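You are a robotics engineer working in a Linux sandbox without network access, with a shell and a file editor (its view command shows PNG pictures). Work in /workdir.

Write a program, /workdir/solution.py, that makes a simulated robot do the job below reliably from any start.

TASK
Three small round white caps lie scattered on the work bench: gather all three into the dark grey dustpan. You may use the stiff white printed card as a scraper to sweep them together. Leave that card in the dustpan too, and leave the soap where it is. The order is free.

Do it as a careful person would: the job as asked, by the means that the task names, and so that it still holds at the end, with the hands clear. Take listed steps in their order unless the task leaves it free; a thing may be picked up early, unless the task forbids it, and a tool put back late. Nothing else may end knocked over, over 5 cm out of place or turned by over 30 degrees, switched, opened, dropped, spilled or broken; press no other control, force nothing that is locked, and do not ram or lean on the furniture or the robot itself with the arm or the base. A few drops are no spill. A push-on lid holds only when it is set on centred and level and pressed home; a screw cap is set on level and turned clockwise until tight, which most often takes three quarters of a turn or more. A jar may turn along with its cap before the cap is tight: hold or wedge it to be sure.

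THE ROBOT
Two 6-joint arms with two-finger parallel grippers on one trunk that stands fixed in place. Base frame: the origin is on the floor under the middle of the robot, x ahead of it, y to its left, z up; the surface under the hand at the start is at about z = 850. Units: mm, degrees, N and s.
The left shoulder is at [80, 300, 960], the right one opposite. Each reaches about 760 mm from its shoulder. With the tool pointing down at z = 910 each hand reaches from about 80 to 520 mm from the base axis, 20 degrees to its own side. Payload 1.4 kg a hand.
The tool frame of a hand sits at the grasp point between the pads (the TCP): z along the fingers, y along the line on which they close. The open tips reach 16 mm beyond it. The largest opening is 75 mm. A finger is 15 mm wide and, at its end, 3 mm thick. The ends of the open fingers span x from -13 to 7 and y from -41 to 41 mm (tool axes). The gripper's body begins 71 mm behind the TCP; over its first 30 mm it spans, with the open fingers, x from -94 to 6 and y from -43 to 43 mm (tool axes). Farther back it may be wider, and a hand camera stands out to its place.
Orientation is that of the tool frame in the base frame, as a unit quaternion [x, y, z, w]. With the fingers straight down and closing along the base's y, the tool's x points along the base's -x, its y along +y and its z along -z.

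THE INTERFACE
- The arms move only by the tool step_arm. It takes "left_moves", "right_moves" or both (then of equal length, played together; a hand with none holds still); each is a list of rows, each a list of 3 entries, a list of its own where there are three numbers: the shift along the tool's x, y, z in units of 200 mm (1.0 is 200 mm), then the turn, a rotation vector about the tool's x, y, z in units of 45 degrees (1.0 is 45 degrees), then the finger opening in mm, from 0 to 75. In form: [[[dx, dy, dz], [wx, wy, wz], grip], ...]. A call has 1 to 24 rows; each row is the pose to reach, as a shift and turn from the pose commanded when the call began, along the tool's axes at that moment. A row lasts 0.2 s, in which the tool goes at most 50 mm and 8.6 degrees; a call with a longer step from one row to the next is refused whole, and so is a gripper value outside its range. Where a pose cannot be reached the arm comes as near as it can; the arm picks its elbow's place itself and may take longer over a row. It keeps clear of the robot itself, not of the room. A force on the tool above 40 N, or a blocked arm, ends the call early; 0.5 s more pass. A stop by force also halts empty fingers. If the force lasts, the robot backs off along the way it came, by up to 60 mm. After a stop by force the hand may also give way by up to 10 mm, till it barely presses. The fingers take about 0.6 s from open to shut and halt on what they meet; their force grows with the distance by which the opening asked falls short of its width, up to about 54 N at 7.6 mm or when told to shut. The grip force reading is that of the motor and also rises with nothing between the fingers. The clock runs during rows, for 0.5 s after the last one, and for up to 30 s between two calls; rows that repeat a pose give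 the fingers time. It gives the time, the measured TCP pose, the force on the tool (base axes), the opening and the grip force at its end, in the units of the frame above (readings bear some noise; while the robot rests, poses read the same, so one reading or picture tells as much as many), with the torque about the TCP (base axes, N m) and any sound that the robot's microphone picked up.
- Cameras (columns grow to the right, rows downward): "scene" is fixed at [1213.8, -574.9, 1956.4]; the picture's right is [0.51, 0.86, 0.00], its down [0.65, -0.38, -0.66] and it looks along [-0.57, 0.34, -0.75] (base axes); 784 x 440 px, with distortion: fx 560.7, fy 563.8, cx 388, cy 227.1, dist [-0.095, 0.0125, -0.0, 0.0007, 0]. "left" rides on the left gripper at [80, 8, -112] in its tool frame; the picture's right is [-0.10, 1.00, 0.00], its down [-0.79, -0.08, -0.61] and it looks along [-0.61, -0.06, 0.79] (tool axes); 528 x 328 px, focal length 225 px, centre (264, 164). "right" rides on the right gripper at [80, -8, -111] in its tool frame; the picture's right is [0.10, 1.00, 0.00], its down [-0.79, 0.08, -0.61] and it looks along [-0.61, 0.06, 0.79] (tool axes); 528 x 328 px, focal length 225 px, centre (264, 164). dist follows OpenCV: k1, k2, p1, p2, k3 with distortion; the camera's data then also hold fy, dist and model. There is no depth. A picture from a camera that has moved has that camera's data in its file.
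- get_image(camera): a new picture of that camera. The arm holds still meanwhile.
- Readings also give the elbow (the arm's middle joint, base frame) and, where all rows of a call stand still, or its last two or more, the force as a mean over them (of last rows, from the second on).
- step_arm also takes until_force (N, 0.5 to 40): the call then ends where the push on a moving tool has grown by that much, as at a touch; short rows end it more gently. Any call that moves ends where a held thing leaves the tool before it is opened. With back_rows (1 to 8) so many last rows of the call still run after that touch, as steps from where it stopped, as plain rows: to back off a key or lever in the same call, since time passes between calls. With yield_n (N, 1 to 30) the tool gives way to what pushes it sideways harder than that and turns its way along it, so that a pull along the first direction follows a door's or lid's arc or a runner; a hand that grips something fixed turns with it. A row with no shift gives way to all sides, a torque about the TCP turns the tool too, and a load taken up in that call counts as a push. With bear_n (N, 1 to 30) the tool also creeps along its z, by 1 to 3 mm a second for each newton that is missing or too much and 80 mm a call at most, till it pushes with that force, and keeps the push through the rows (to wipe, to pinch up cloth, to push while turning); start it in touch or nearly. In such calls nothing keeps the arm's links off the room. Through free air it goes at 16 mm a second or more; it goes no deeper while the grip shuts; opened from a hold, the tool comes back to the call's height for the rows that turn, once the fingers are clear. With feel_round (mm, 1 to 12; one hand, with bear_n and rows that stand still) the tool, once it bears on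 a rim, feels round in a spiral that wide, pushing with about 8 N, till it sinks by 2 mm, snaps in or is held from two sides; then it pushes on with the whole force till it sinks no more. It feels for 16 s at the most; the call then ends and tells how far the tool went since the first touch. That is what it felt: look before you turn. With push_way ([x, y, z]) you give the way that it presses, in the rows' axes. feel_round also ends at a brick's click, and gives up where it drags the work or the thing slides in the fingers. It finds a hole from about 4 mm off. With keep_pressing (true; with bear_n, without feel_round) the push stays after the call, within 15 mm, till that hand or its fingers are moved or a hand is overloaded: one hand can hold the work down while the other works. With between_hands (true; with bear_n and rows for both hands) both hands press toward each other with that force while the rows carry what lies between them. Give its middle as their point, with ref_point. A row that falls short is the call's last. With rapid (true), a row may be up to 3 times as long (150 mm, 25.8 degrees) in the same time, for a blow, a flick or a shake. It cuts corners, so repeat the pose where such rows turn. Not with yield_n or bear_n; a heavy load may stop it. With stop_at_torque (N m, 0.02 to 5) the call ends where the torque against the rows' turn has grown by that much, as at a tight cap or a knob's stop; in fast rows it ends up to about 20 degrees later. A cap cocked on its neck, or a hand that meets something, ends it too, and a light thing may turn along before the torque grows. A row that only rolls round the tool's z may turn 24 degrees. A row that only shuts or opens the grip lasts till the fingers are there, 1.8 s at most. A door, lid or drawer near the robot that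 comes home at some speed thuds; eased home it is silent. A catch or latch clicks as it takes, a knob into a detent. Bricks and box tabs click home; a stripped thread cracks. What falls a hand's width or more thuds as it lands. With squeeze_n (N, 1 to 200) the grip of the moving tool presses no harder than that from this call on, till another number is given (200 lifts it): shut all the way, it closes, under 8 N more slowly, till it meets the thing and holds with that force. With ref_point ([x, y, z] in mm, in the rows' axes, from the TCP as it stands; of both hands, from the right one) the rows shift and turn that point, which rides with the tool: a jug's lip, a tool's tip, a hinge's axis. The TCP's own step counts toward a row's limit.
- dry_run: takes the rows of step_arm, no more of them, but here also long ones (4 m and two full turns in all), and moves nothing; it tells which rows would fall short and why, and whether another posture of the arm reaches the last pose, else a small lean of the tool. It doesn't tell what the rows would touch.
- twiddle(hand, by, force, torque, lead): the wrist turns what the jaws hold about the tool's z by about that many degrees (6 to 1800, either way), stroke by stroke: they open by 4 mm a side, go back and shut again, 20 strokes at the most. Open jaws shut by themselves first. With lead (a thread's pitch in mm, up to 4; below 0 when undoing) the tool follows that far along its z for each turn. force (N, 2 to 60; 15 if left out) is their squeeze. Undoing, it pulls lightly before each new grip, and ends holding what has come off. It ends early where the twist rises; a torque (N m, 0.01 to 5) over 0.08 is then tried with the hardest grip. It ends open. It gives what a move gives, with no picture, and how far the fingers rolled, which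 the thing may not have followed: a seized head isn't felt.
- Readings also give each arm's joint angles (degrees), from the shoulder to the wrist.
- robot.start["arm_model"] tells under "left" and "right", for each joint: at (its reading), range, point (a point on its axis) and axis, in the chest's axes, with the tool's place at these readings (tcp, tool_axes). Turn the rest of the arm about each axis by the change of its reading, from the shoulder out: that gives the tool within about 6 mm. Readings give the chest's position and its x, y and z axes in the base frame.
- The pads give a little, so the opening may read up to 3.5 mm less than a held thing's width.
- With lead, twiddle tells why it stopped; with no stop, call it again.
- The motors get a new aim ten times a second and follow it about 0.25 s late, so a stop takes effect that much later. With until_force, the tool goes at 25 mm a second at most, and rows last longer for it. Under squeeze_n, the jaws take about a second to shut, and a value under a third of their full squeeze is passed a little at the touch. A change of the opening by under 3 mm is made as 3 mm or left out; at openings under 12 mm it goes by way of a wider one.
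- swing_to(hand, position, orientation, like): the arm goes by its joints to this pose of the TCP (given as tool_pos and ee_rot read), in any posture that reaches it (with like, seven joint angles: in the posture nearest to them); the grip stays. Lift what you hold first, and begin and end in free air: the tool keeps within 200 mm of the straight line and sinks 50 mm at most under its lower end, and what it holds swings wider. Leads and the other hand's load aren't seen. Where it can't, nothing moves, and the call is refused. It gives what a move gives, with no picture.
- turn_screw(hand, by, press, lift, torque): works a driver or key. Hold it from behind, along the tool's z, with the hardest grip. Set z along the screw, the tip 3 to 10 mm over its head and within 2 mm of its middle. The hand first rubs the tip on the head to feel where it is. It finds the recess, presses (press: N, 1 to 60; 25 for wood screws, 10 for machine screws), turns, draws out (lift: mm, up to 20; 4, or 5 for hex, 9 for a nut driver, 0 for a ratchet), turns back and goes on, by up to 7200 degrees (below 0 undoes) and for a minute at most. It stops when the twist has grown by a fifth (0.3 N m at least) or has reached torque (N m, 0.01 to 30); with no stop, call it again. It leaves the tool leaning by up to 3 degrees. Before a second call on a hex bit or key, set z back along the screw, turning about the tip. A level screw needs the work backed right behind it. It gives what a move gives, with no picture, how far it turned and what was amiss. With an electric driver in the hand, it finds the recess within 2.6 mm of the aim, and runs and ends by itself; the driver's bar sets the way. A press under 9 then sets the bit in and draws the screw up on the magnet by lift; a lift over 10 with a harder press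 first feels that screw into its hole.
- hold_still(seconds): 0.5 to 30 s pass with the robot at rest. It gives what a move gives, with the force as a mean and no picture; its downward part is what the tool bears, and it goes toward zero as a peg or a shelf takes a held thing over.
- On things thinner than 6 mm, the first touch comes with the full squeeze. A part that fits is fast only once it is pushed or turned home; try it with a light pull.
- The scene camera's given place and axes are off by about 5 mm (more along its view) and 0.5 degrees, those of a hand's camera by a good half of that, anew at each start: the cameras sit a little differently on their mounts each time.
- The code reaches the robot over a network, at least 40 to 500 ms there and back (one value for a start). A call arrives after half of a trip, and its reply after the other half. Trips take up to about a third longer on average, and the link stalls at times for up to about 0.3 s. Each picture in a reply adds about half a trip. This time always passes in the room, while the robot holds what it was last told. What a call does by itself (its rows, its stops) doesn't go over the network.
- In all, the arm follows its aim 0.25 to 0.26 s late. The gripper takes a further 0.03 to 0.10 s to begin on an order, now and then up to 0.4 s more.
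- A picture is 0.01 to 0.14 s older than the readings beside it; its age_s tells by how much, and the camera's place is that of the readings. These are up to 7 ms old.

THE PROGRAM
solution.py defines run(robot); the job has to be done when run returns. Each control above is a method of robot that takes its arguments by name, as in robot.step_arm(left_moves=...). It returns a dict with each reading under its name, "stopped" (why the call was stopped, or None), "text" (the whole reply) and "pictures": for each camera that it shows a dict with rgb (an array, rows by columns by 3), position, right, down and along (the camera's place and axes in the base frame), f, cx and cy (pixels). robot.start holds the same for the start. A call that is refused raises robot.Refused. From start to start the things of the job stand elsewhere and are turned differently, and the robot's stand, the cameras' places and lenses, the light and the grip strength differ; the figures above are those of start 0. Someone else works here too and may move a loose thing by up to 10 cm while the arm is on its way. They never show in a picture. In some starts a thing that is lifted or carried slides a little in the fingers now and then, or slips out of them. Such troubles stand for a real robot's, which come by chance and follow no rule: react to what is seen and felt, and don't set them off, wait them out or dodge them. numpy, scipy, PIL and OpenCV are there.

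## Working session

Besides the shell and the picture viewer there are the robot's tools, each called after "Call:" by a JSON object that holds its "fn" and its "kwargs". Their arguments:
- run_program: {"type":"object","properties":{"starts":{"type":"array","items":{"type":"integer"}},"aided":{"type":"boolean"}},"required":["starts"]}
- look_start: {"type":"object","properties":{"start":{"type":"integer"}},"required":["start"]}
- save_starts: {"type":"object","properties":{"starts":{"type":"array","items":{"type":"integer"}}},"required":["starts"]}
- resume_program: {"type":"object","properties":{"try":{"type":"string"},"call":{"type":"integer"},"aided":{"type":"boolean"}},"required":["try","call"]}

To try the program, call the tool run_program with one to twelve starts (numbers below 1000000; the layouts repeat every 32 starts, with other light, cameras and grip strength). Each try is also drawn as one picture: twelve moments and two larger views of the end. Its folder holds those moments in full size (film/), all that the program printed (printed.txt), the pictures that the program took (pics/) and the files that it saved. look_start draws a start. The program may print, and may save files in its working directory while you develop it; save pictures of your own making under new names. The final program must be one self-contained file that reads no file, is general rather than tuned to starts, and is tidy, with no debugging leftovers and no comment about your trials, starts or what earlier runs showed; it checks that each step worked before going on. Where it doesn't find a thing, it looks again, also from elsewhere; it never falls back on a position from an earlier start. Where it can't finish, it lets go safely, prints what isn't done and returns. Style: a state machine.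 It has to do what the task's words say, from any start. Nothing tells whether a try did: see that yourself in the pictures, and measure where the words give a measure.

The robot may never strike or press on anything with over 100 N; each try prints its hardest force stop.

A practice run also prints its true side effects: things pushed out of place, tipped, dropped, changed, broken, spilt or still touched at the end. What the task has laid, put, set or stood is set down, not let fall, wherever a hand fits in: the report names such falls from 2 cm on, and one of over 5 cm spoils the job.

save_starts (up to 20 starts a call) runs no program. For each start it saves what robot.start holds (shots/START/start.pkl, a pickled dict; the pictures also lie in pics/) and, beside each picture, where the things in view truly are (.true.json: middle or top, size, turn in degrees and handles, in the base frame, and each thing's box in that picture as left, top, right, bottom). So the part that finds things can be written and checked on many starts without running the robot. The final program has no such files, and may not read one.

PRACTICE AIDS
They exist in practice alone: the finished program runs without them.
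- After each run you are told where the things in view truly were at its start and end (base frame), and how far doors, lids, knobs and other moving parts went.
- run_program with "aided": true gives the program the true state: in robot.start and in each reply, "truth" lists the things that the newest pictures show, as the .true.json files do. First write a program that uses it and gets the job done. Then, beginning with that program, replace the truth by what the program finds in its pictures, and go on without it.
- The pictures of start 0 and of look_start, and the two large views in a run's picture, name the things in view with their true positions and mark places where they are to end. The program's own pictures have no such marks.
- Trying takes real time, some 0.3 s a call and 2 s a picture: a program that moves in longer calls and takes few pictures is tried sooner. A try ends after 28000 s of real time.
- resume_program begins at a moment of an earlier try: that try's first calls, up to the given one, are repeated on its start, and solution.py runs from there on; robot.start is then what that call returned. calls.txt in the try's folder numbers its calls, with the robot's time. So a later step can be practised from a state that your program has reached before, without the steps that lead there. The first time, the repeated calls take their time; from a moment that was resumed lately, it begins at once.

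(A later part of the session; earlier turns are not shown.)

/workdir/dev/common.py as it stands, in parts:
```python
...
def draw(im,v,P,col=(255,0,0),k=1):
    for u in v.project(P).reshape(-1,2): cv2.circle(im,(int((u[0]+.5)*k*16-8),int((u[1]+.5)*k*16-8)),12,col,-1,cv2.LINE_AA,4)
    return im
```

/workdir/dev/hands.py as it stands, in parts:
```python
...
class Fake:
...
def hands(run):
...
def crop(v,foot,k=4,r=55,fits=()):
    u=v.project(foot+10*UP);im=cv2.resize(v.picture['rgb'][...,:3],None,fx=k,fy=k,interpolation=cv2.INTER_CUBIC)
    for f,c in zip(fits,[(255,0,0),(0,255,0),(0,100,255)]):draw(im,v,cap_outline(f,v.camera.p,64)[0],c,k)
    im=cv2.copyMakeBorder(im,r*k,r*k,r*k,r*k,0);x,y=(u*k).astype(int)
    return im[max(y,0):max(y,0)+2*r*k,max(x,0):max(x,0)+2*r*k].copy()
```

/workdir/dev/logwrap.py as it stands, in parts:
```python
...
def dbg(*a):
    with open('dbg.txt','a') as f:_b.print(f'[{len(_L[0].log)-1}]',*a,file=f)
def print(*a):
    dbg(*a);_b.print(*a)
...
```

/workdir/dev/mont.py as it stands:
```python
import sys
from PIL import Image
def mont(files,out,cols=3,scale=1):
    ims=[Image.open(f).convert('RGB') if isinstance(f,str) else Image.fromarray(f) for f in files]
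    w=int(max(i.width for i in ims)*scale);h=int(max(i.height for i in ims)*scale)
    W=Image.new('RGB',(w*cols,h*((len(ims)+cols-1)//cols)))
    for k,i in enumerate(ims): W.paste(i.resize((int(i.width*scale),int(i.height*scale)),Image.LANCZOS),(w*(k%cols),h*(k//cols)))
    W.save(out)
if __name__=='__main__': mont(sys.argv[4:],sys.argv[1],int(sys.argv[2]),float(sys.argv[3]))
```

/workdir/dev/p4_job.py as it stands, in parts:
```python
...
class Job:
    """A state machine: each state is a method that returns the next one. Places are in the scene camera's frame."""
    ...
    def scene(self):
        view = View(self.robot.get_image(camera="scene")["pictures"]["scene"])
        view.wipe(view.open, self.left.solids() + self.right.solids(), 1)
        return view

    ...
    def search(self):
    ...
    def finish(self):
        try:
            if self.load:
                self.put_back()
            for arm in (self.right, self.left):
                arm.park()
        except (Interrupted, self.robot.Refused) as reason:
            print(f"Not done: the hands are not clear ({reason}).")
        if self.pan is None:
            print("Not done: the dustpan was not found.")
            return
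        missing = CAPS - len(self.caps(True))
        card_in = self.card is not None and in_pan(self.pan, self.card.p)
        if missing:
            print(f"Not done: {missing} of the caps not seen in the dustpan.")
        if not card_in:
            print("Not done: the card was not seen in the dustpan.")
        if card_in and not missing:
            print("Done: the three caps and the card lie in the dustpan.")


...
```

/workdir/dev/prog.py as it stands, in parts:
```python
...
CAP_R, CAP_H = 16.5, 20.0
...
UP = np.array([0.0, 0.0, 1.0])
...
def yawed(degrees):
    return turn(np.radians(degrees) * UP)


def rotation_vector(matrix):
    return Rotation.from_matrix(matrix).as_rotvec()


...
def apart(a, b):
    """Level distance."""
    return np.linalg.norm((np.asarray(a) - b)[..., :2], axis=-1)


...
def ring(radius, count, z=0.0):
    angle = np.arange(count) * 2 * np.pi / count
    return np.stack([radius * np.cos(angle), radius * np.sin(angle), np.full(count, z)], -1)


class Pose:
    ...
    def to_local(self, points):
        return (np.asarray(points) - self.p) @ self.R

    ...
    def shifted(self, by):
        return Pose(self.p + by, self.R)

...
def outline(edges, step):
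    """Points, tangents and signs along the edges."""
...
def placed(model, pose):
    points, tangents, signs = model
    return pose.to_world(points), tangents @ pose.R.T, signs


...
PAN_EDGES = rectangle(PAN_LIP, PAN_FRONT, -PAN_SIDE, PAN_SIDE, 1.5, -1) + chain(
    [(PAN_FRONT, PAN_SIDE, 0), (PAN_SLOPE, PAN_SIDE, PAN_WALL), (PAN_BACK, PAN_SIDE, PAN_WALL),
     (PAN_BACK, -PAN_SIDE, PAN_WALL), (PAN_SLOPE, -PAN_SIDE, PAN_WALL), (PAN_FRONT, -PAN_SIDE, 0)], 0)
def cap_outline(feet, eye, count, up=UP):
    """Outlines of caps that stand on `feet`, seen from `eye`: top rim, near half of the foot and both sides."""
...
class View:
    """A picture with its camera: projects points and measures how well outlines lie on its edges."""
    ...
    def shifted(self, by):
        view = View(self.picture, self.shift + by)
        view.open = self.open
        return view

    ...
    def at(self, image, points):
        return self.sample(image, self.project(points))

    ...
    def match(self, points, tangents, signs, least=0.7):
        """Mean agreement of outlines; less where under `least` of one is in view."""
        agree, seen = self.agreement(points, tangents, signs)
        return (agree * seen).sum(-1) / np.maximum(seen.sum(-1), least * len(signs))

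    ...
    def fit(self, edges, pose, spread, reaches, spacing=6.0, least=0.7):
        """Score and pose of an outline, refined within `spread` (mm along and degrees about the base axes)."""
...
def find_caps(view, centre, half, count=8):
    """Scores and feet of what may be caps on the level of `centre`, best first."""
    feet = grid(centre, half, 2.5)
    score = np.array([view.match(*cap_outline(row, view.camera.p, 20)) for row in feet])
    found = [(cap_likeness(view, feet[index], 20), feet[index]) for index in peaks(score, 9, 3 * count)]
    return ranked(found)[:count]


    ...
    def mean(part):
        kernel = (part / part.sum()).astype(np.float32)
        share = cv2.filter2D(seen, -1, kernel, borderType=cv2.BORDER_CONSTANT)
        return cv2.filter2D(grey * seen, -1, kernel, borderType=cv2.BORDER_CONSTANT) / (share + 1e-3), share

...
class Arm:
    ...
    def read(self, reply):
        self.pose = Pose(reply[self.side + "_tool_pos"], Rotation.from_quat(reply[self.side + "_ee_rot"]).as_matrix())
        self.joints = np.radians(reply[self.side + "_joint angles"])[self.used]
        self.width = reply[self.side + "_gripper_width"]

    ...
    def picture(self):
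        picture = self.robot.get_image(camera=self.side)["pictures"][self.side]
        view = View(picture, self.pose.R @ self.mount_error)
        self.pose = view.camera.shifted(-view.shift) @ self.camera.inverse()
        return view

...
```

```bash
cd /workdir/dev; cat > t19.py <<'EOF'
import sys,re,glob,numpy as np,ast
np.set_printoptions(precision=1,suppress=True,linewidth=200)
E=[];false=[];hand=[]
for run in sorted(glob.glob('../runs/01[348]_*')+glob.glob('../runs/02[1-9]_*')):
    try:L=open(run+'/dbg.txt').read().split('\n')
    except: continue
    caps=[];seen=None;spot=None;k=0;prev=None;state=None
    for l in L:
        m=re.search(r'STATE (\w+)',l)
        if m: state=m[1]
        m=re.search(r'\] caps (\[.*\])',l)
        if m:
            c=ast.literal_eval(m[1])
            if state=='look_round':
                caps=c
                if len(c)>3:false.append(c[3][0])
                if spot is not None:
                    d=[np.array(p)-spot[0] for s,p in c];i=np.argmin([np.linalg.norm(x) for x in d])
                    if np.linalg.norm(d[i])<35:
                        e=d[i];off=spot[1]-e
                        E.append((k,*e,spot[2],*((spot[1]-prev-e)*-1 if prev is not None else (np.nan,np.nan))))
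                        prev=off
                    k+=1;spot=None
            else: hand.append([s for s,p in c][:4])
        m=re.search(r'sight [\d.]+ \[(.*?)\]',l)
        if m: seen=np.array(m[1].split(),float)[:2]
        m=re.search(r'spot \[(.*?)\] \[(.*?)\] ([-\d.]+)',l)
        if m and float(m[2].split()[2])>2:
            f=min((np.array(p) for s,p in caps),key=lambda p:np.linalg.norm(p-seen))
            spot=(np.array(m[1].split(),float)[:2],seen-f,float(m[3]))
E=np.array(E)
for k in range(3):
    e=E[E[:,0]==k];print(k,len(e),'mean',e[:,1:3].mean(0),'sd',e[:,1:3].std(0),'pct',np.percentile(np.hypot(e[:,1],e[:,2]),[50,90,100]),'| with last offset',np.nanpercentile(np.hypot(e[:,4],e[:,5]),[50,90,100]) if k else '')
print(E[np.hypot(E[:,1],E[:,2])>14])
print('4th best scene score',np.percentile(false,[50,90,99,100]));print(hand)
EOF
python3 t19.py 2>&1 | grep -v Warn
python3 - <<'EOF'
from PIL import Image
import glob
f=sorted(glob.glob('/workdir/runs/021_start77/pics/*scene.png'));print([x[-13:] for x in f])
EOF
```

```text
0 39 mean [-4.1  3.5] sd [4.9 7. ] pct [ 7.6 15.7 23.1] | with last offset 
1 39 mean [-1.3  3.7] sd [4.  6.8] pct [ 6.  16.2 20.7] | with last offset [ 4.9 12.1 26.5]
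2 36 mean [-2.1  3.7] sd [7.7 9.8] pct [11.5 18.5 31.9] | with last offset [  8.4  16.1 260.9]
[[  0.   -6.   18.9  -1.7   nan   nan]
 [  1.    2.5  20.5 -79.1  12.   -0.4]
 [  2.  -16.2   8.   -2.5  -6.9  -5.8]
 [  0.  -13.9  11.8   9.6   nan   nan]
 [  1.   -7.5  15.9  95.4   1.8   6.1]
 [  2.  -22.8  22.3   7.2 -14.6  -3.5]
 [  1.    1.6  16.   -2.    1.1   4.7]
 [  0.   -7.5  14.2 -12.4   nan   nan]
 [  1.   -9.9  14.2 -11.6   0.9  -2.3]
 [  2.  -14.1  -9.7  84.3   4.   -5.8]
 [  0.  -10.9   9.2   5.3   nan   nan]
 [  1.   -3.1  16.2 -71.    4.1   7.6]
 [  2.   -9.1  16.5 -80.9   4.    9.5]
 [  0.  -20.2  11.2   6.7   nan   nan]
 [  2.   15.8 -16.2   5.   25.5 -20.9]
 [  2.   -4.4  15.  -25.7  -6.   12. ]
 [  0.   -9.6  12.3  -3.    nan   nan]
 [  2.   -9.3  11.7 -38.4   0.7   2.2]
 [  2.    2.3  18.9 -68.3   5.1  14.9]]
4th best scene score [0.4 0.5 0.6 0.6]
[[0.67, 0.55, 0.43, 0.31], [0.8, 0.78, 0.75, 0.31], [], [0.62, 0.34, 0.32, 0.3], [0.3], [0.38], [0.37, 0.34, 0.32, 0.31], [0.74, 0.62, 0.53, 0.31], [0.82, 0.8, 0.78, 0.32], [], [0.76, 0.32, 0.3], [0.3, 0.3], [0.3], [0.52, 0.41, 0.34, 0.31], [0.81, 0.73, 0.31], [0.86, 0.63, 0.55, 0.36], [0.9, 0.8, 0.75, 0.37], [], [0.74], [0.38], [0.73, 0.36], [0.34, 0.32], [0.78, 0.75, 0.52, 0.32], [0.4, 0.33], [0.71, 0.45, 0.42, 0.41], [0.75, 0.43, 0.33, 0.31], [0.33, 0.32], [0.86, 0.41, 0.36, 0.33], [0.73, 0.36, 0.34], [0.75, 0.49, 0.33, 0.33], [0.81, 0.66, 0.36], [0.74, 0.33, 0.3], [0.34], [0.66, 0.34, 0.33, 0.31], [0.81, 0.43, 0.39, 0.33], [0.64, 0.39], [0.66, 0.31], [0.82, 0.75, 0.53, 0.4], [0.62, 0.39, 0.37, 0.36], [0.68, 0.49, 0.38, 0.37], [0.79, 0.39, 0.32, 0.31], [0.87, 0.85, 0.35, 0.33], [0.69, 0.34], [0.39, 0.34, 0.32, 0.31], [0.75, 0.39, 0.35, 0.32], [0.71, 0.44, 0.4, 0.4], [0.77, 0.39, 0.33, 0.3], [0.65, 0.42, 0.33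, 0.31], [0.65, 0.38, 0.35, 0.33], [0.65, 0.42, 0.37, 0.34], [0.68, 0.32, 0.31, 0.3], [0.57, 0.39, 0.37, 0.36], [0.73, 0.37, 0.32, 0.31], [0.58, 0.38, 0.36, 0.35], [0.35, 0.33, 0.33, 0.31], [0.33], [0.34], [0.61, 0.37, 0.33]]
['000_scene.png', '008_scene.png', '022_scene.png', '023_scene.png', '027_scene.png', '036_scene.png', '047_scene.png', '051_scene.png', '062_scene.png', '086_scene.png', '097_scene.png', '100_scene.png', '110_scene.png', '134_scene.png', '139_scene.png', '161_scene.png', '164_scene.png', '174_scene.png']
```

```bash
cd /workdir/dev; cat common.py hands.py | head -90; python3 - <<'EOF'
import pickle
L=pickle.load(open('/workdir/runs/014_start100011/log.pkl','rb'))
print([k for k in L[-1][2].keys()]);print(L[-1][2].get('truth')[:2])
EOF
grep -n "spot\|set " ../runs/014_start100011/dbg.txt
```

```text
import pickle,json,glob,time,os,sys
from mont import mont
import numpy as np,cv2
np.set_printoptions(precision=1,suppress=True,linewidth=170)
def pics(run,cam=None):
    L=pickle.load(open(run+'/log.pkl','rb'));last=None
    for i,(n,k,d) in enumerate(L):
        if 'time_s' in d:last=d
        for c,p in d.get('pictures',{}).items():
            if cam is None or c in cam: yield i,c,p,last,{o['name']:o for o in d.get('truth',[])}
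def draw(im,v,P,col=(255,0,0),k=1):
    for u in v.project(P).reshape(-1,2): cv2.circle(im,(int((u[0]+.5)*k*16-8),int((u[1]+.5)*k*16-8)),12,col,-1,cv2.LINE_AA,4)
    return im
# hand views of logged runs, as the program makes them
from prog import *
from common import *
class Fake:
    Refused=KeyError
    def __init__(s,start):s.start=start
    def get_image(s,camera):return s.d
def hands(run):
    L=pickle.load(open(run+'/log.pkl','rb'));r=Fake(L[0][2]);arms={s:Arm(r,s) for s in('left','right')};done=set()
    for i,(n,k,d) in enumerate(L):
        if 'time_s' in d:
            for a in arms.values():a.read(d)
        if n=='get_image' and k['camera']!='scene':
            a=arms[k['camera']];r.d=d
            if a.side not in done:a.calibrate();done.add(a.side);continue
            yield i,a,a.look,{o['name']:o for o in d.get('truth',[])}
def crop(v,foot,k=4,r=55,fits=()):
    u=v.project(foot+10*UP);im=cv2.resize(v.picture['rgb'][...,:3],None,fx=k,fy=k,interpolation=cv2.INTER_CUBIC)
    for f,c in zip(fits,[(255,0,0),(0,255,0),(0,100,255)]):draw(im,v,cap_outline(f,v.camera.p,64)[0],c,k)
    im=cv2.copyMakeBorder(im,r*k,r*k,r*k,r*k,0);x,y=(u*k).astype(int)
    return im[max(y,0):max(y,0)+2*r*k,max(x,0):max(x,0)+2*r*k].copy()
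['stopped', 'text', 'taken', 'truth', 'pictures']
[{'name': 'lime shampoo cap', 'centre': [437.0, -325.0, 864.0], 'size': [33.0, 33.0, 20.0], 'yaw': 48.0, 'tilt': 0, 'foot_top_z': [853.0, 874.0]}, {'name': 'dustpan', 'centre': [498.0, -359.0, 882.0], 'size': [343.0, 245.0, 64.0], 'yaw': 90.0, 'tilt': 0, 'foot_top_z': [850.0, 914.0], 'handles': [[498.0, -477.0, 899.0]]}]
31:[38] spot [ 434.4 -327.7  854. ] [-5. 68.  4.] -4.235778053010097 lift 26.0
33:[46] set 0.87 [-4.  -1.  -2.8]
46:[58] spot [ 484.8 -293.   854. ] [29. 17.  4.] 0.9481176508052367 lift 48.0
48:[66] set 0.72 [-5.8 -2.  -2.6]
65:[82] spot [406.   6. 850.] [329.1  91.7  -0.1] -40.354921574108396 lift 26.0
67:[89] set 0.73 [-3.1  2.8 -3.1]
83:[107] spot [ 502.6 -343.7  854. ] [-22.   0.   4.] -75.64305278436026 lift 48.0
85:[115] set 0.72 [-0.3 -0.  -1.5]
```

```bash
cd /workdir/dev; cat > t20.py <<'EOF'
from hands import *
import re,ast
def cases():
  for run in sorted(glob.glob('../runs/01[34]_*')):
    T=open(run+'/dbg.txt').read().split('\n');todo={};pan=card=None
    for l in T:
        m=re.search(r'\] pan [\d.]+ \[(.*?)\] ([-\d.]+)',l)
        if m: pan=Pose(np.array(m[1].split(),float),yawed(float(m[2])))
        m=re.search(r'\] card (?:again )?[\d.]+ \[(.*?)\] ([-\d.]+)',l)
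        if m: card=Pose(np.array(m[1].split(),float),yawed(float(m[2])))
        m=re.search(r'\] caps (\[.*\])',l)
        if m: caps=ast.literal_eval(m[1])
        m=re.search(r'sight [\d.]+ \[(.*?)\]',l)
        if m: seen=np.array(m[1].split(),float)
        m=re.search(r'spot \[(.*?)\] \[(.*?)\] ([-\d.]+)',l)
        if m:
            spot=np.array(m[1].split(),float);stow=float(m[2].split()[2])>2
            off=seen-np.r_[min((np.array(p) for s,p in caps),key=lambda p:np.linalg.norm(p-seen[:2])),850]
        m=re.search(r'\[(\d+)\] set ([\d.]+) \[(.*?)\]',l)
        if m and stow: todo[int(m[1])]=(pan,card,spot,off,np.array(m[3].split(),float))
    L=pickle.load(open(run+'/log.pkl','rb'));end={o['name']:o for o in L[-1][2]['truth']}
    for i,a,look,tr in hands(run):
        if i in todo:
            pan,card,spot,off,d=todo[i]
            nxt=next({o['name']:o for o in x[2]['truth']} for x in L[i+1:] if x[1].get('camera')=='scene')
            if 'dustpan' not in nxt: continue
            P=nxt['dustpan'];tp=Pose(P['centre'],yawed(P['yaw']))@Pose([40,0,-32])
            c=min((o for n,o in nxt.items() if n.endswith(' cap')),key=lambda o:apart(o['centre'],spot))
            yield run,i,a,look(),pan,card,spot,off,spot+off+d,tp.to_local(np.array(c['centre'])-10*UP)
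if __name__=='__main__':
    R=[];ims=[]
    for run,i,a,v,pan,card,spot,off,cap,true in cases():
        t0=time.time()
        s,f=v.fit(PAN_EDGES,pan.shifted(off),(12,12,6,2,2,3),(14,8,4,2),8,0.3)
        e0=pan.shifted(off).to_local(cap)-true;e1=f.to_local(cap)-true
        R.append((s,*e0,*e1));print(run[-6:],i,'%.2f'%s,e0,e1,np.degrees(rotation_vector(f.R@pan.R.T)),'%.2fs'%(time.time()-t0))
        if len(R)%6==1:
            im=v.picture['rgb'][...,:3].copy();draw(im,v,placed(outline(PAN_EDGES,8),pan.shifted(off))[0],(255,0,0));draw(im,v,placed(outline(PAN_EDGES,8),f)[0],(0,255,0));ims.append(im)
    R=np.array(R);print(np.percentile(np.hypot(R[:,1],R[:,2]),[50,90,100]),np.percentile(np.hypot(R[:,4],R[:,5]),[50,90,100]),np.percentile(R[:,0],[0,10,50])*100)
    cv2.imwrite('/tmp/v.png',np.vstack([np.hstack(ims[j:j+3]) for j in range(0,9,3)])[...,::-1])
EOF
timeout 560 python3 t20.py
```

```text
100000 54 0.83 [-6.4  1.4  2.3] [-2.3 -0.7 -3.6] [-2.  -1.8  2.5] 0.02s
100000 74 0.93 [ -7.   7. -13.] [ 0.  -0.3 -3.5] [1.8 0.9 1.6] 0.02s
100000 120 0.82 [-3.4 -0.4 -1.1] [-1.5 -3.2 -6.8] [-1.9 -1.9  2. ] 0.02s
100001 46 0.90 [-0.2 -9.5 -3.7] [-1.7  1.9 -4.3] [3.1 0.7 2.2] 0.02s
100001 92 0.77 [-3.8 -5.3 -3.7] [-2.1 -4.  -2.3] [3.1 1.3 2.3] 0.02s
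100001 150 0.72 [  6.6 -14.6  -1.8] [ -3.8 -14.2   2.7] [-1.5  2.4 -0.4] 0.02s
100002 46 0.75 [ 9.2  7.5 -4.7] [ 1.7 -1.8 -5.2] [ 1.   2.8 -0.7] 0.02s
100002 84 0.86 [ 9.4  6.1 -2.8] [-1.1  2.4 -4.6] [-0.4  3.2 -0.8] 0.02s
100002 122 0.86 [ 6.   7.4 -2.9] [-1.  -1.  -4.1] [ 0.2  2.3 -1.3] 0.02s
100003 48 0.77 [-3.3 -6.3 -2.6] [ 1.  -2.5 -6.3] [-2.5 -0.8  0.2] 0.02s
100003 86 0.85 [-3.2 -1.8 -1. ] [ 0.7  0.  -4.6] [-3.5 -0.6 -0.2] 0.02s
100003 124 0.89 [-8.4 -1.  -1.1] [-0.9  1.  -3.8] [-2.3 -1.2  0.5] 0.02s
100004 46 0.59 [ 1.7  8.3 -2.1] [-0.   7.3 -5.1] [-0.4  1.4  2.7] 0.02s
100004 67 0.89 [ 1.6 12.6 -6. ] [ 2.6  3.1 -1.5] [-0.6  1.7  2.2] 0.02s
100004 108 0.92 [  8.    1.2 -10. ] [  3.9  -2.6 -11.9] [-1.2  0.9  2.4] 0.02s
100005 46 0.89 [-0.6 -2.  -5.3] [-2.3  2.6 -5.1] [1.9 0.5 0.2] 0.02s
100005 66 0.81 [-0.4 -1.6 -7.1] [-2.  -3.7 -1.9] [ 1.5  1.  -0.5] 0.02s
100005 111 0.78 [-2.9  2.7 -2.4] [-15.5   7.3  -3.6] [ 1.   0.6 -0.6] 0.02s
100006 55 0.00 [-8.3  8.4 -1.6] [-8.3  8.4 -1.6] [0. 0. 0.] 0.01s
100006 108 0.00 [-8.2 12.7 -1.7] [-8.2 12.7 -1.7] [0. 0. 0.] 0.01s
100006 165 0.00 [-12.3  -3.   -4.7] [-12.3  -3.   -4.7] [0. 0. 0.] 0.01s
100007 46 0.67 [-6.4  0.7 -1.8] [-1.9 -1.4 -3.8] [-3.4 -1.5 -0.3] 0.02s
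100007 86 0.80 [-9.3 -0.1 -1.3] [-0.3 -3.5 -6. ] [-2.5 -1.   1. ] 0.02s
100007 126 0.85 [-6.9  0.8 -4.2] [-0.3 -4.2 -8.6] [-3.9 -1.3 -0.4] 0.02s
100008 48 0.00 [ 2.   8.7 -5. ] [ 2.   8.7 -5. ] [0. 0. 0.] 0.01s
100008 86 0.70 [ 1.9  7.5 -3.8] [ 0.9 -1.7 -5.5] [-2.1  2.8 -0.8] 0.02s
100008 127 0.87 [ 0.4  2.1 -0.8] [-1.   1.3 -2. ] [-1.4  2.5 -0.7] 0.02s
100009 46 0.84 [ 5.5 -0.3 -0.2] [-1.   2.1 -5.4] [ 3.7 -1.1  2.2] 0.02s
100009 66 0.80 [ 2.9  0.9 -2.2] [ 1.6 -0.3 -0.6] [ 2.3 -2.5  0.4] 0.02s
100009 106 0.84 [ 3.   2.2 -8. ] [ -2.5   2.8 -10.2] [ 3.5 -0.4  4.2] 0.02s
tart21 48 0.64 [ -2.4 -12.8  -4.9] [-1.1 -9.5 -7.1] [ 0.5 -1.7 -4.4] 0.02s
tart21 88 0.46 [-7.3 -3.9 -3.4] [-0.3  1.  -7. ] [-0.5  0.1 -2.9] 0.02s
tart21 133 0.90 [ -9.7 -13.3  -6.3] [ 0.5 -3.8 -9.7] [ 1.1 -1.9 -4.7] 0.02s
tart29 48 0.66 [ -4.5 -17.8   0.1] [ -0.6 -22.2  -8.5] [-3.7 -1.2  1. ] 0.02s
tart29 88 0.82 [  1.1 -14.1  -0.4] [-0.5 -1.5 -3.7] [-1.3 -1.9  0.4] 0.02s
tart29 129 0.93 [  1.  -11.9  -2.6] [ 0.4 -4.9 -8.8] [-2.5 -2.4 -0.4] 0.02s
100008 46 0.72 [-3.2  7.8 -6.1] [-11.2   2.7   1.2] [-2.5  2.  -1.9] 0.02s
100008 86 0.72 [ 0.1 15.7  1.4] [-3.1 11.7  5. ] [1.7 3.  0.4] 0.02s
100008 127 0.76 [2.3 5.5 2.6] [-2.  -5.  -3.9] [-3.8  2.1 -2.1] 0.02s
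100010 46 0.92 [-6.  -4.  -1.6] [-0.7 -2.2 -5.8] [-2.7 -2.1  0.5] 0.02s
100010 66 0.86 [-8.2 -7.9 -4.9] [-1.7  2.3 -3.9] [-2.4 -1.6  0.9] 0.02s
100010 104 0.85 [-5.8 -4.2 -3.4] [-0.3 -1.6 -4. ] [-1.8 -2.2  0.7] 0.02s
100011 46 0.86 [ 0.1 11.  -2.8] [-2.8 -1.3 -5.1] [-4.2  1.6  0.2] 0.02s
100011 66 0.66 [-2.  16.8 -2.6] [ 4.7 -2.6 -4.6] [-3.5  0.3 -0.3] 0.02s
100011 115 0.72 [-7.  13.3 -1.5] [16.6 11.1  5.7] [-1.   1.3  3.6] 0.02s
100012 46 0.85 [-4.  -0.6 -1.9] [-1.9 -3.7 -5.6] [-4.3 -1.5  1.8] 0.02s
100012 88 0.87 [-3.7  2.3 -2.6] [-2.4 -0.5 -0.3] [-2.7 -1.8  2.1] 0.02s
100012 128 0.79 [-3.9 -1.7  0.6] [ 6.2  2.6 -8.1] [-1.6 -1.1  2.9] 0.02s
100013 53 0.87 [ 2.6 -6.5 -2.8] [-0.2 -1.3 -2. ] [1.6 0.7 2. ] 0.02s
100013 91 0.87 [ 6.9 -0.6 -2.2] [ 2.7 -4.8 -1.1] [1.9 1.2 1.9] 0.02s
100013 132 0.80 [-8.3 -0.7 -1.2] [-9.1 -1.8 -3.8] [ 1.5 -0.8  1. ] 0.02s
100014 46 0.89 [10.2  8.4 -0.9] [-1.5 -0.1 -4.7] [-1.8  1.3  1.4] 0.02s
100014 86 0.82 [12.1 11.1 -1.4] [  4.8 -11.5 -10.8] [-1.5  0.9  1. ] 0.02s
100014 127 0.85 [5.9 4.3 1.6] [-4.6  0.  -1.4] [-0.9 -0.3 -0.4] 0.02s
100015 46 0.91 [-6.4 -8.   0. ] [-2.5 -1.4 -3.8] [-2.5 -2.3  3.9] 0.02s
100015 86 0.84 [-3.4 -7.  -0.6] [-0.5 -1.1 -3.7] [-1.9 -2.3  4.1] 0.02s
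100015 124 0.89 [-5.4 -3.7 -8.8] [-7.2 -0.8 -5.1] [-0.4  0.1  3.8] 0.02s
100016 46 0.69 [-13.7   1.5  -3.2] [-2.4  0.  -2.7] [-5.7 -1.6  1.6] 0.02s
100016 84 0.81 [-12.3   1.9  -3.9] [-0.9 -0.4 -3.6] [-4.5 -1.   3.1] 0.02s
100016 124 0.69 [-12.8   4.4  -1. ] [-6.6  8.3  4. ] [-5.  -0.6  2.1] 0.02s
100017 46 0.88 [ 0.8  3.2 -1.9] [ 0.7 -4.3 -6.8] [-3.3  0.2  1.8] 0.02s
100017 84 0.85 [ 1.   2.4 -3.4] [-1.7  1.2 -2.9] [-2.9  0.2  1.7] 0.02s
100017 133 0.79 [ 2.   0.8 -2.3] [-0.5  0.9 -4.6] [-3.3  0.2  2. ] 0.02s
100018 46 0.87 [ 6.2 11.9 -2.5] [-2.6  6.1 -3.7] [-0.6  1.3  0.6] 0.02s
100018 86 0.80 [ 8.  13.8  0. ] [-0.9 -0.1 -4.7] [-0.6  0.9  0.1] 0.02s
100018 127 0.90 [ 5.3  1.6 -3.3] [-3.  -1.9 -2.5] [-0.7 -0.4 -1.2] 0.02s
100020 46 0.84 [-6.8 -0.6 -1.4] [-2.1  1.1 -4.6] [-3.1 -1.1 -0.2] 0.02s
100020 84 0.80 [-4.8  6.2 -1.5] [-3.4  0.6 -3. ] [-1.7 -0.9  0.5] 0.02s
100020 125 0.85 [-8.6 -3.7 -8.5] [ -0.7  -4.7 -12.2] [-2.7 -1.3 -0.4] 0.02s
100022 46 0.91 [ 1.6  2.8 -2.1] [-2.5 -2.7 -5.9] [-1.9  0.8 -1.8] 0.02s
100022 84 0.80 [ 4.3  6.5 -1.5] [-0.8 -1.7 -4. ] [-0.7  0.2 -1.9] 0.02s
100022 127 0.77 [-6.2  2.7 -3.5] [-5.   0.8 -4.4] [-0.7 -0.1 -1.4] 0.02s
[ 8.2 15.1 18.4] [ 3.6 12.  22.3] [ 0.  66.1 82.9]
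```

View /tmp/v.png

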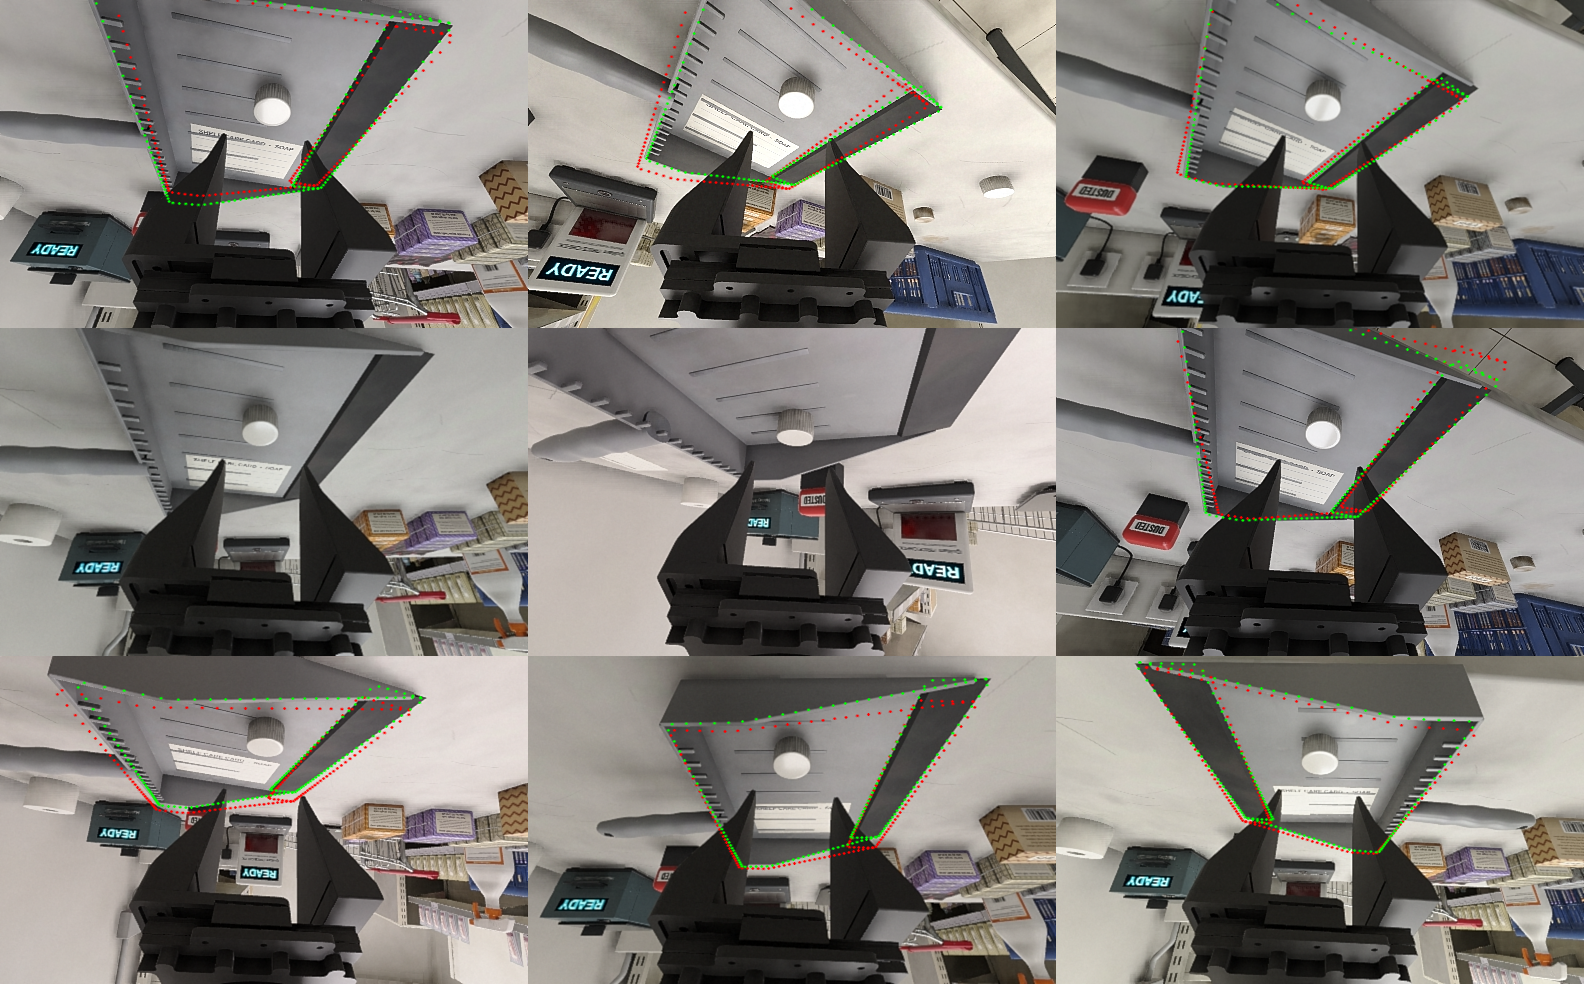

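```bash
cd /workdir/dev; cat > t21.py <<'EOF'
from hands import *
# false finds in the first parked scene picture of every logged run
out=[];tru=[]
runs=sorted(glob.glob('../runs/0*_start*'))
for run in runs:
    if not os.path.exists(run+'/dbg.txt') or not os.path.exists(run+'/log.pkl'): continue
    import re,ast
    T=open(run+'/dbg.txt').read()
    m=re.findall(r'\[(\d+)\] caps (\[.*\])',T)
    if not m or 'Done: the' not in T or int(run[8:11])<13: continue
    L=None;done=[]
    for i,c in m:
        c=ast.literal_eval(c);i=int(i)
        for s,p in c:
            if .47<s<.7 and not any(np.hypot(*(np.array(p)-q))<20 for q in done):
                L=L or pickle.load(open(run+'/log.pkl','rb'))
                pic=L[i][2].get('pictures',{})
                if 'scene' not in pic: continue
                done.append(np.array(p));v=View(pic['scene']);f=np.r_[p,850.]
                im=crop(v,f,5,14);cv2.putText(im,'%.2f'%s,(2,14),0,.55,(0,255,0),2);out.append((s,im))
out.sort(key=lambda o:-o[0]);print(len(out));ims=[o[1] for o in out[:88]];ims+=[0*ims[0]]*(-len(ims)%11)
cv2.imwrite('/tmp/v.png',np.vstack([np.hstack(ims[j:j+11]) for j in range(0,len(ims),11)])[...,::-1])
EOF
timeout 560 python3 t21.py
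```

```text
97
```

View /tmp/v.png

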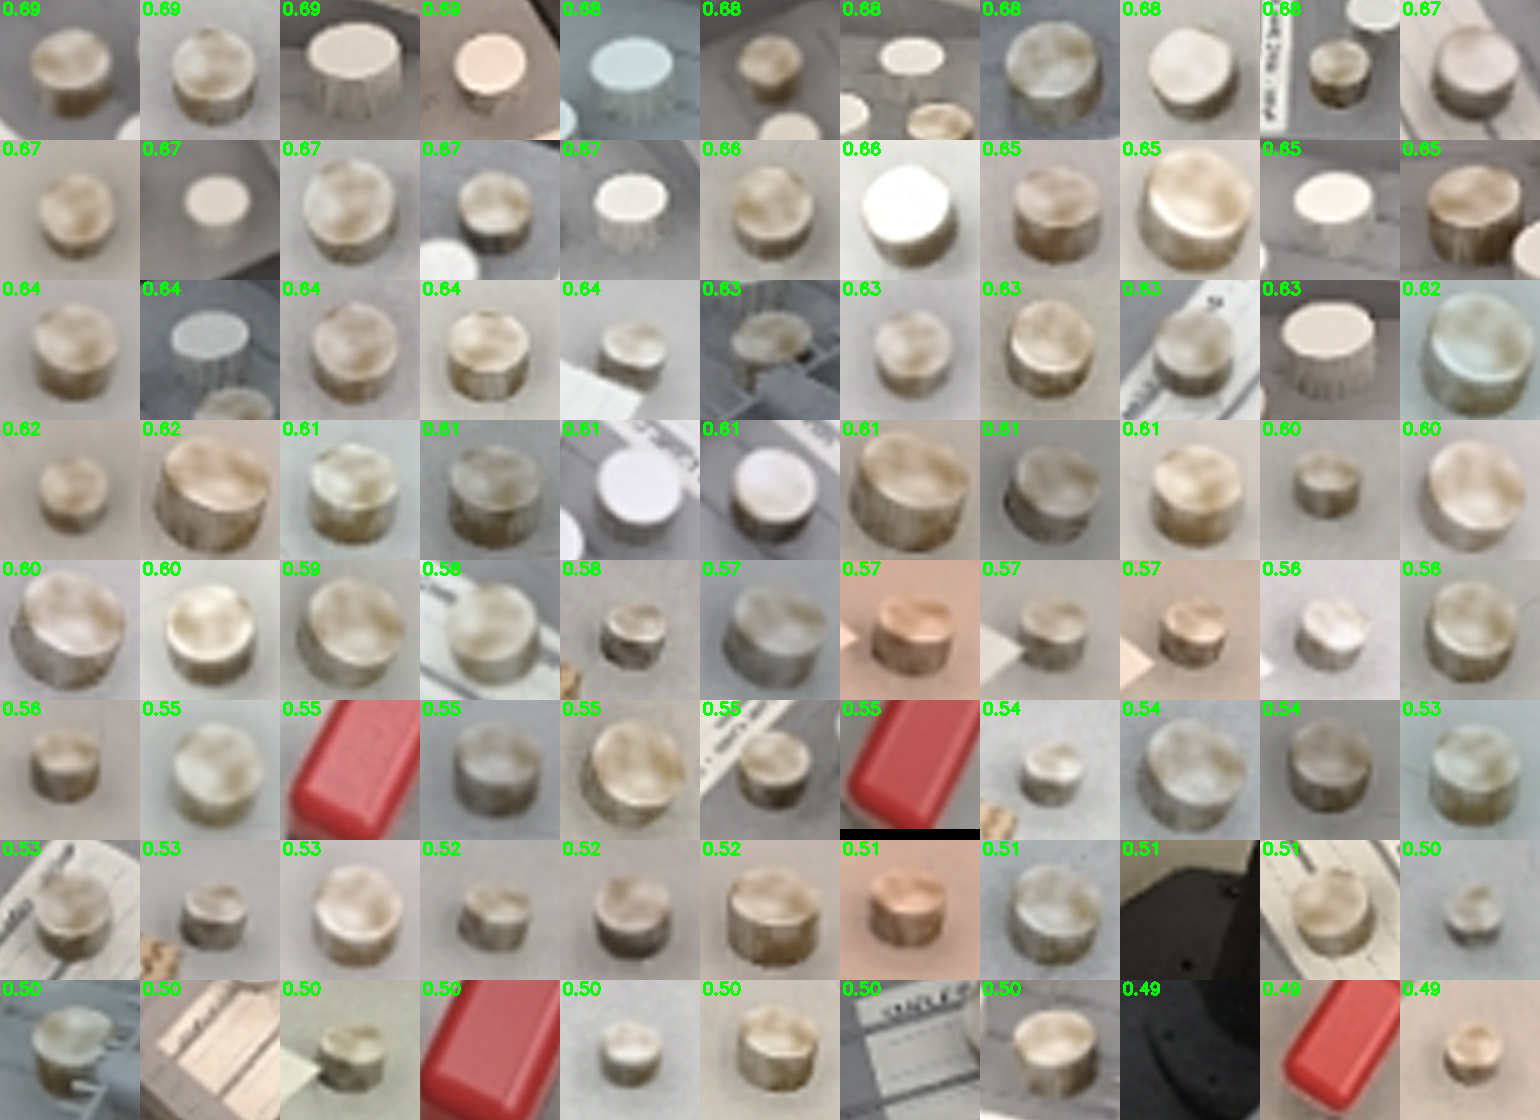

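```bash
cd /workdir/dev; cat > t22.py <<'EOF'
from hands import *
L=pickle.load(open('../runs/021_start77/log.pkl','rb'))
r=Fake(L[0][2]);job=Job(r)
for i,(n,k,d) in enumerate(L[:112]):
    if 'time_s' in d: job.left.read(d);job.right.read(d)
r.d=L[111][2];v=job.scene()
for f in ([460,8,850.],[462,10,850.],[725,-432,850.]):
    f=np.array(f);print(find_caps(v,f,15,2), v.match(*cap_outline(f,v.camera.p,20)))
im=v.picture['rgb'][...,:3].copy();im[v.open==0]//=2
c=crop(v,np.array([460,8,850.]),5,44)
cv2.imwrite('/tmp/v.png',np.hstack([im,c])[...,::-1])
EOF
python3 t22.py
```

```text
[(np.float64(0.3374967216160654), array([460.,   8., 850.]))] 0.3374967216160654
[(np.float64(0.3359226866433256), array([467. ,  12.5, 850. ]))] 0.28228011594829083
[(np.float64(0.5595241577571182), array([ 725., -432.,  850.]))] 0.5884162874167709
```

View /tmp/v.png

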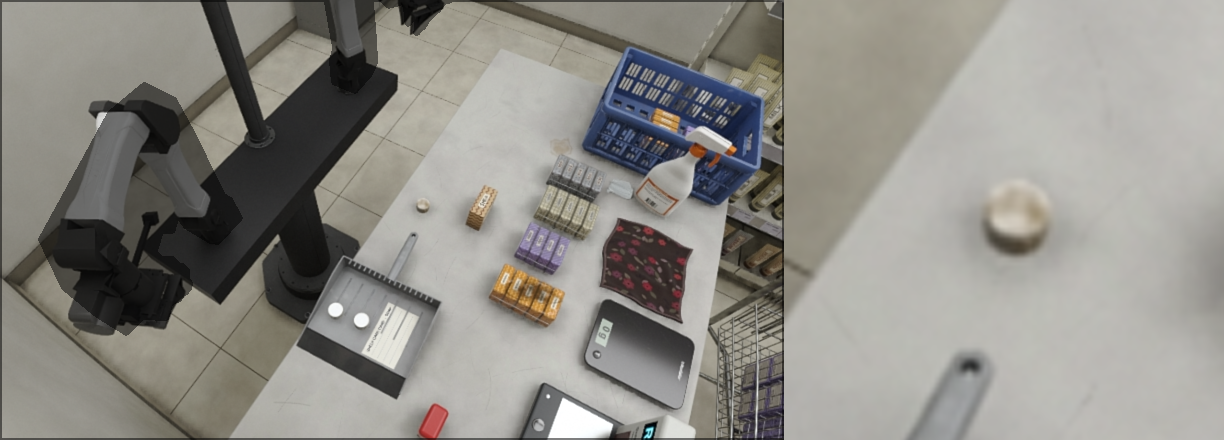

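```bash
cd /workdir/dev; cat > t23.py <<'EOF'
from hands import *
import re,ast
def tint(v,foot):
    r=foot+np.vstack([ring(34,24,8),ring(42,24,8)]);r=r[v.at(v.open,r)>.9]
    d=v.at(v.colour,foot+ring(9,8,CAP_H)).mean(0)-np.median(v.at(v.colour,r),0)
    return np.linalg.norm(d-d.mean()),d.mean()
A=[];B=[];C=[]
for run in sorted(glob.glob('../runs/01[348]_*')+glob.glob('../runs/021_*')):
    T=open(run+'/dbg.txt').read();L=pickle.load(open(run+'/log.pkl','rb'))
    for i,c in re.findall(r'\[(\d+)\] caps (\[.*\])',T):
        pic=L[int(i)][2].get('pictures',{})
        if 'scene' in pic:
            v=View(pic['scene'])
            for s,p in ast.literal_eval(c):
                (A if s>.56 else B).append((s,*tint(v,np.r_[p,850.])))
    S={int(i):np.array(p.split(),float) for i,p in re.findall(r'\[(\d+)\] sight [\d.]+ \[(.*?)\]',T)}
    for i,a,look,_ in hands(run):
        if i in S and S[i][2]<880: C.append((0,*tint(look(),S[i])))
np.set_printoptions(precision=2)
for X in (A,B,C):
    X=np.array(X);print(len(X),np.percentile(X[:,1],[50,90,99,100]),np.percentile(X[:,2],[0,1,10,50]))
B=np.array(B);print(B[B[:,0]>.47])
EOF
timeout 560 python3 t23.py
```

```text
723 [0.02 0.08 0.11 0.31] [-0.15 -0.06 -0.02  0.21]
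1200 [0.03 0.25 0.5  0.59] [-0.34 -0.27 -0.16  0.02]
627 [0.01 0.08 0.11 0.15] [-0.36 -0.21 -0.1   0.12]
[[ 0.48  0.52 -0.21]
 [ 0.5   0.07 -0.04]
 [ 0.49  0.02  0.11]
 [ 0.53  0.08 -0.03]
 [ 0.5   0.11  0.19]
 [ 0.54  0.08 -0.03]
 [ 0.56  0.08 -0.03]
 [ 0.55  0.08 -0.03]
 [ 0.55  0.08 -0.03]
 [ 0.55  0.08 -0.06]
 [ 0.52  0.07 -0.03]
 [ 0.54  0.07 -0.03]
 [ 0.48  0.04  0.38]
 [ 0.54  0.07 -0.03]
 [ 0.49  0.04  0.38]
 [ 0.55  0.07 -0.03]
 [ 0.48  0.04  0.37]
 [ 0.55  0.07 -0.03]
 [ 0.56  0.03  0.06]
 [ 0.56  0.03  0.07]
 [ 0.56  0.03  0.06]
 [ 0.55  0.07 -0.04]
 [ 0.48  0.29 -0.01]
 [ 0.49  0.33 -0.02]
 [ 0.56  0.06  0.01]
 [ 0.54  0.07 -0.01]
 [ 0.48  0.32 -0.02]
 [ 0.53  0.07 -0.14]
 [ 0.52  0.07 -0.03]
 [ 0.56  0.03  0.06]
 [ 0.56  0.03  0.07]
 [ 0.49  0.5  -0.19]
 [ 0.53  0.5  -0.2 ]
 [ 0.51  0.5  -0.21]
 [ 0.5   0.5  -0.19]
 [ 0.5   0.03  0.26]
 [ 0.49  0.07 -0.01]
 [ 0.51  0.51 -0.2 ]
 [ 0.5   0.07 -0.05]
 [ 0.53  0.07 -0.04]
 [ 0.53  0.07 -0.04]
 [ 0.52  0.07 -0.04]
 [ 0.49  0.08 -0.03]
 [ 0.5   0.38 -0.19]
 [ 0.53  0.07 -0.03]
 [ 0.51  0.38 -0.19]
 [ 0.55  0.07 -0.03]
 [ 0.52  0.38 -0.19]
 [ 0.55  0.07 -0.03]
 [ 0.5   0.38 -0.19]
 [ 0.55  0.07 -0.03]
 [ 0.52  0.38 -0.19]
 [ 0.51  0.38 -0.19]
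 [ 0.52  0.38 -0.19]
 [ 0.55  0.3  -0.06]
 [ 0.54  0.05 -0.01]
 [ 0.53  0.32 -0.06]
 [ 0.56  0.06 -0.01]
 [ 0.56  0.3  -0.06]
 [ 0.54  0.31 -0.07]
 [ 0.52  0.06 -0.01]
 [ 0.55  0.06 -0.  ]
 [ 0.53  0.3  -0.06]
 [ 0.5   0.05  0.06]
 [ 0.56  0.31 -0.06]
 [ 0.5   0.07 -0.02]
 [ 0.52  0.07 -0.03]
 [ 0.52  0.08 -0.04]
 [ 0.54  0.08 -0.05]
 [ 0.53  0.08 -0.05]
 [ 0.55  0.08 -0.04]
 [ 0.55  0.08 -0.04]
 [ 0.55  0.08 -0.02]
 [ 0.56  0.08 -0.04]
 [ 0.51  0.08 -0.04]
 [ 0.54  0.09 -0.06]
 [ 0.5   0.03  0.27]
 [ 0.55  0.07 -0.02]
 [ 0.56  0.07 -0.03]
 [ 0.56  0.07 -0.07]
 [ 0.52  0.03  0.47]
 [ 0.5   0.1   0.29]
 [ 0.55  0.09 -0.05]
 [ 0.53  0.09 -0.06]
 [ 0.53  0.09 -0.05]
 [ 0.54  0.09 -0.05]
 [ 0.53  0.07 -0.  ]
 [ 0.49  0.08 -0.03]
 [ 0.55  0.11  0.19]
 [ 0.51  0.01  0.14]
 [ 0.55  0.01  0.14]
 [ 0.52  0.01  0.13]
 [ 0.49  0.01  0.15]
 [ 0.56  0.01  0.15]
 [ 0.55  0.01  0.15]
 [ 0.51  0.08 -0.08]
 [ 0.51  0.02  0.15]
 [ 0.49  0.08 -0.03]
 [ 0.55  0.05  0.03]
 [ 0.48  0.32 -0.11]
 [ 0.56  0.06  0.03]
 [ 0.54  0.05  0.03]
 [ 0.56  0.05  0.03]
 [ 0.48  0.09 -0.07]
 [ 0.55  0.45 -0.21]
 [ 0.55  0.45 -0.21]
 [ 0.55  0.45 -0.21]
 [ 0.55  0.45 -0.21]
 [ 0.55  0.45 -0.21]
 [ 0.54  0.44 -0.21]
 [ 0.55  0.44 -0.21]
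 [ 0.54  0.45 -0.21]
 [ 0.52  0.08 -0.03]]
```

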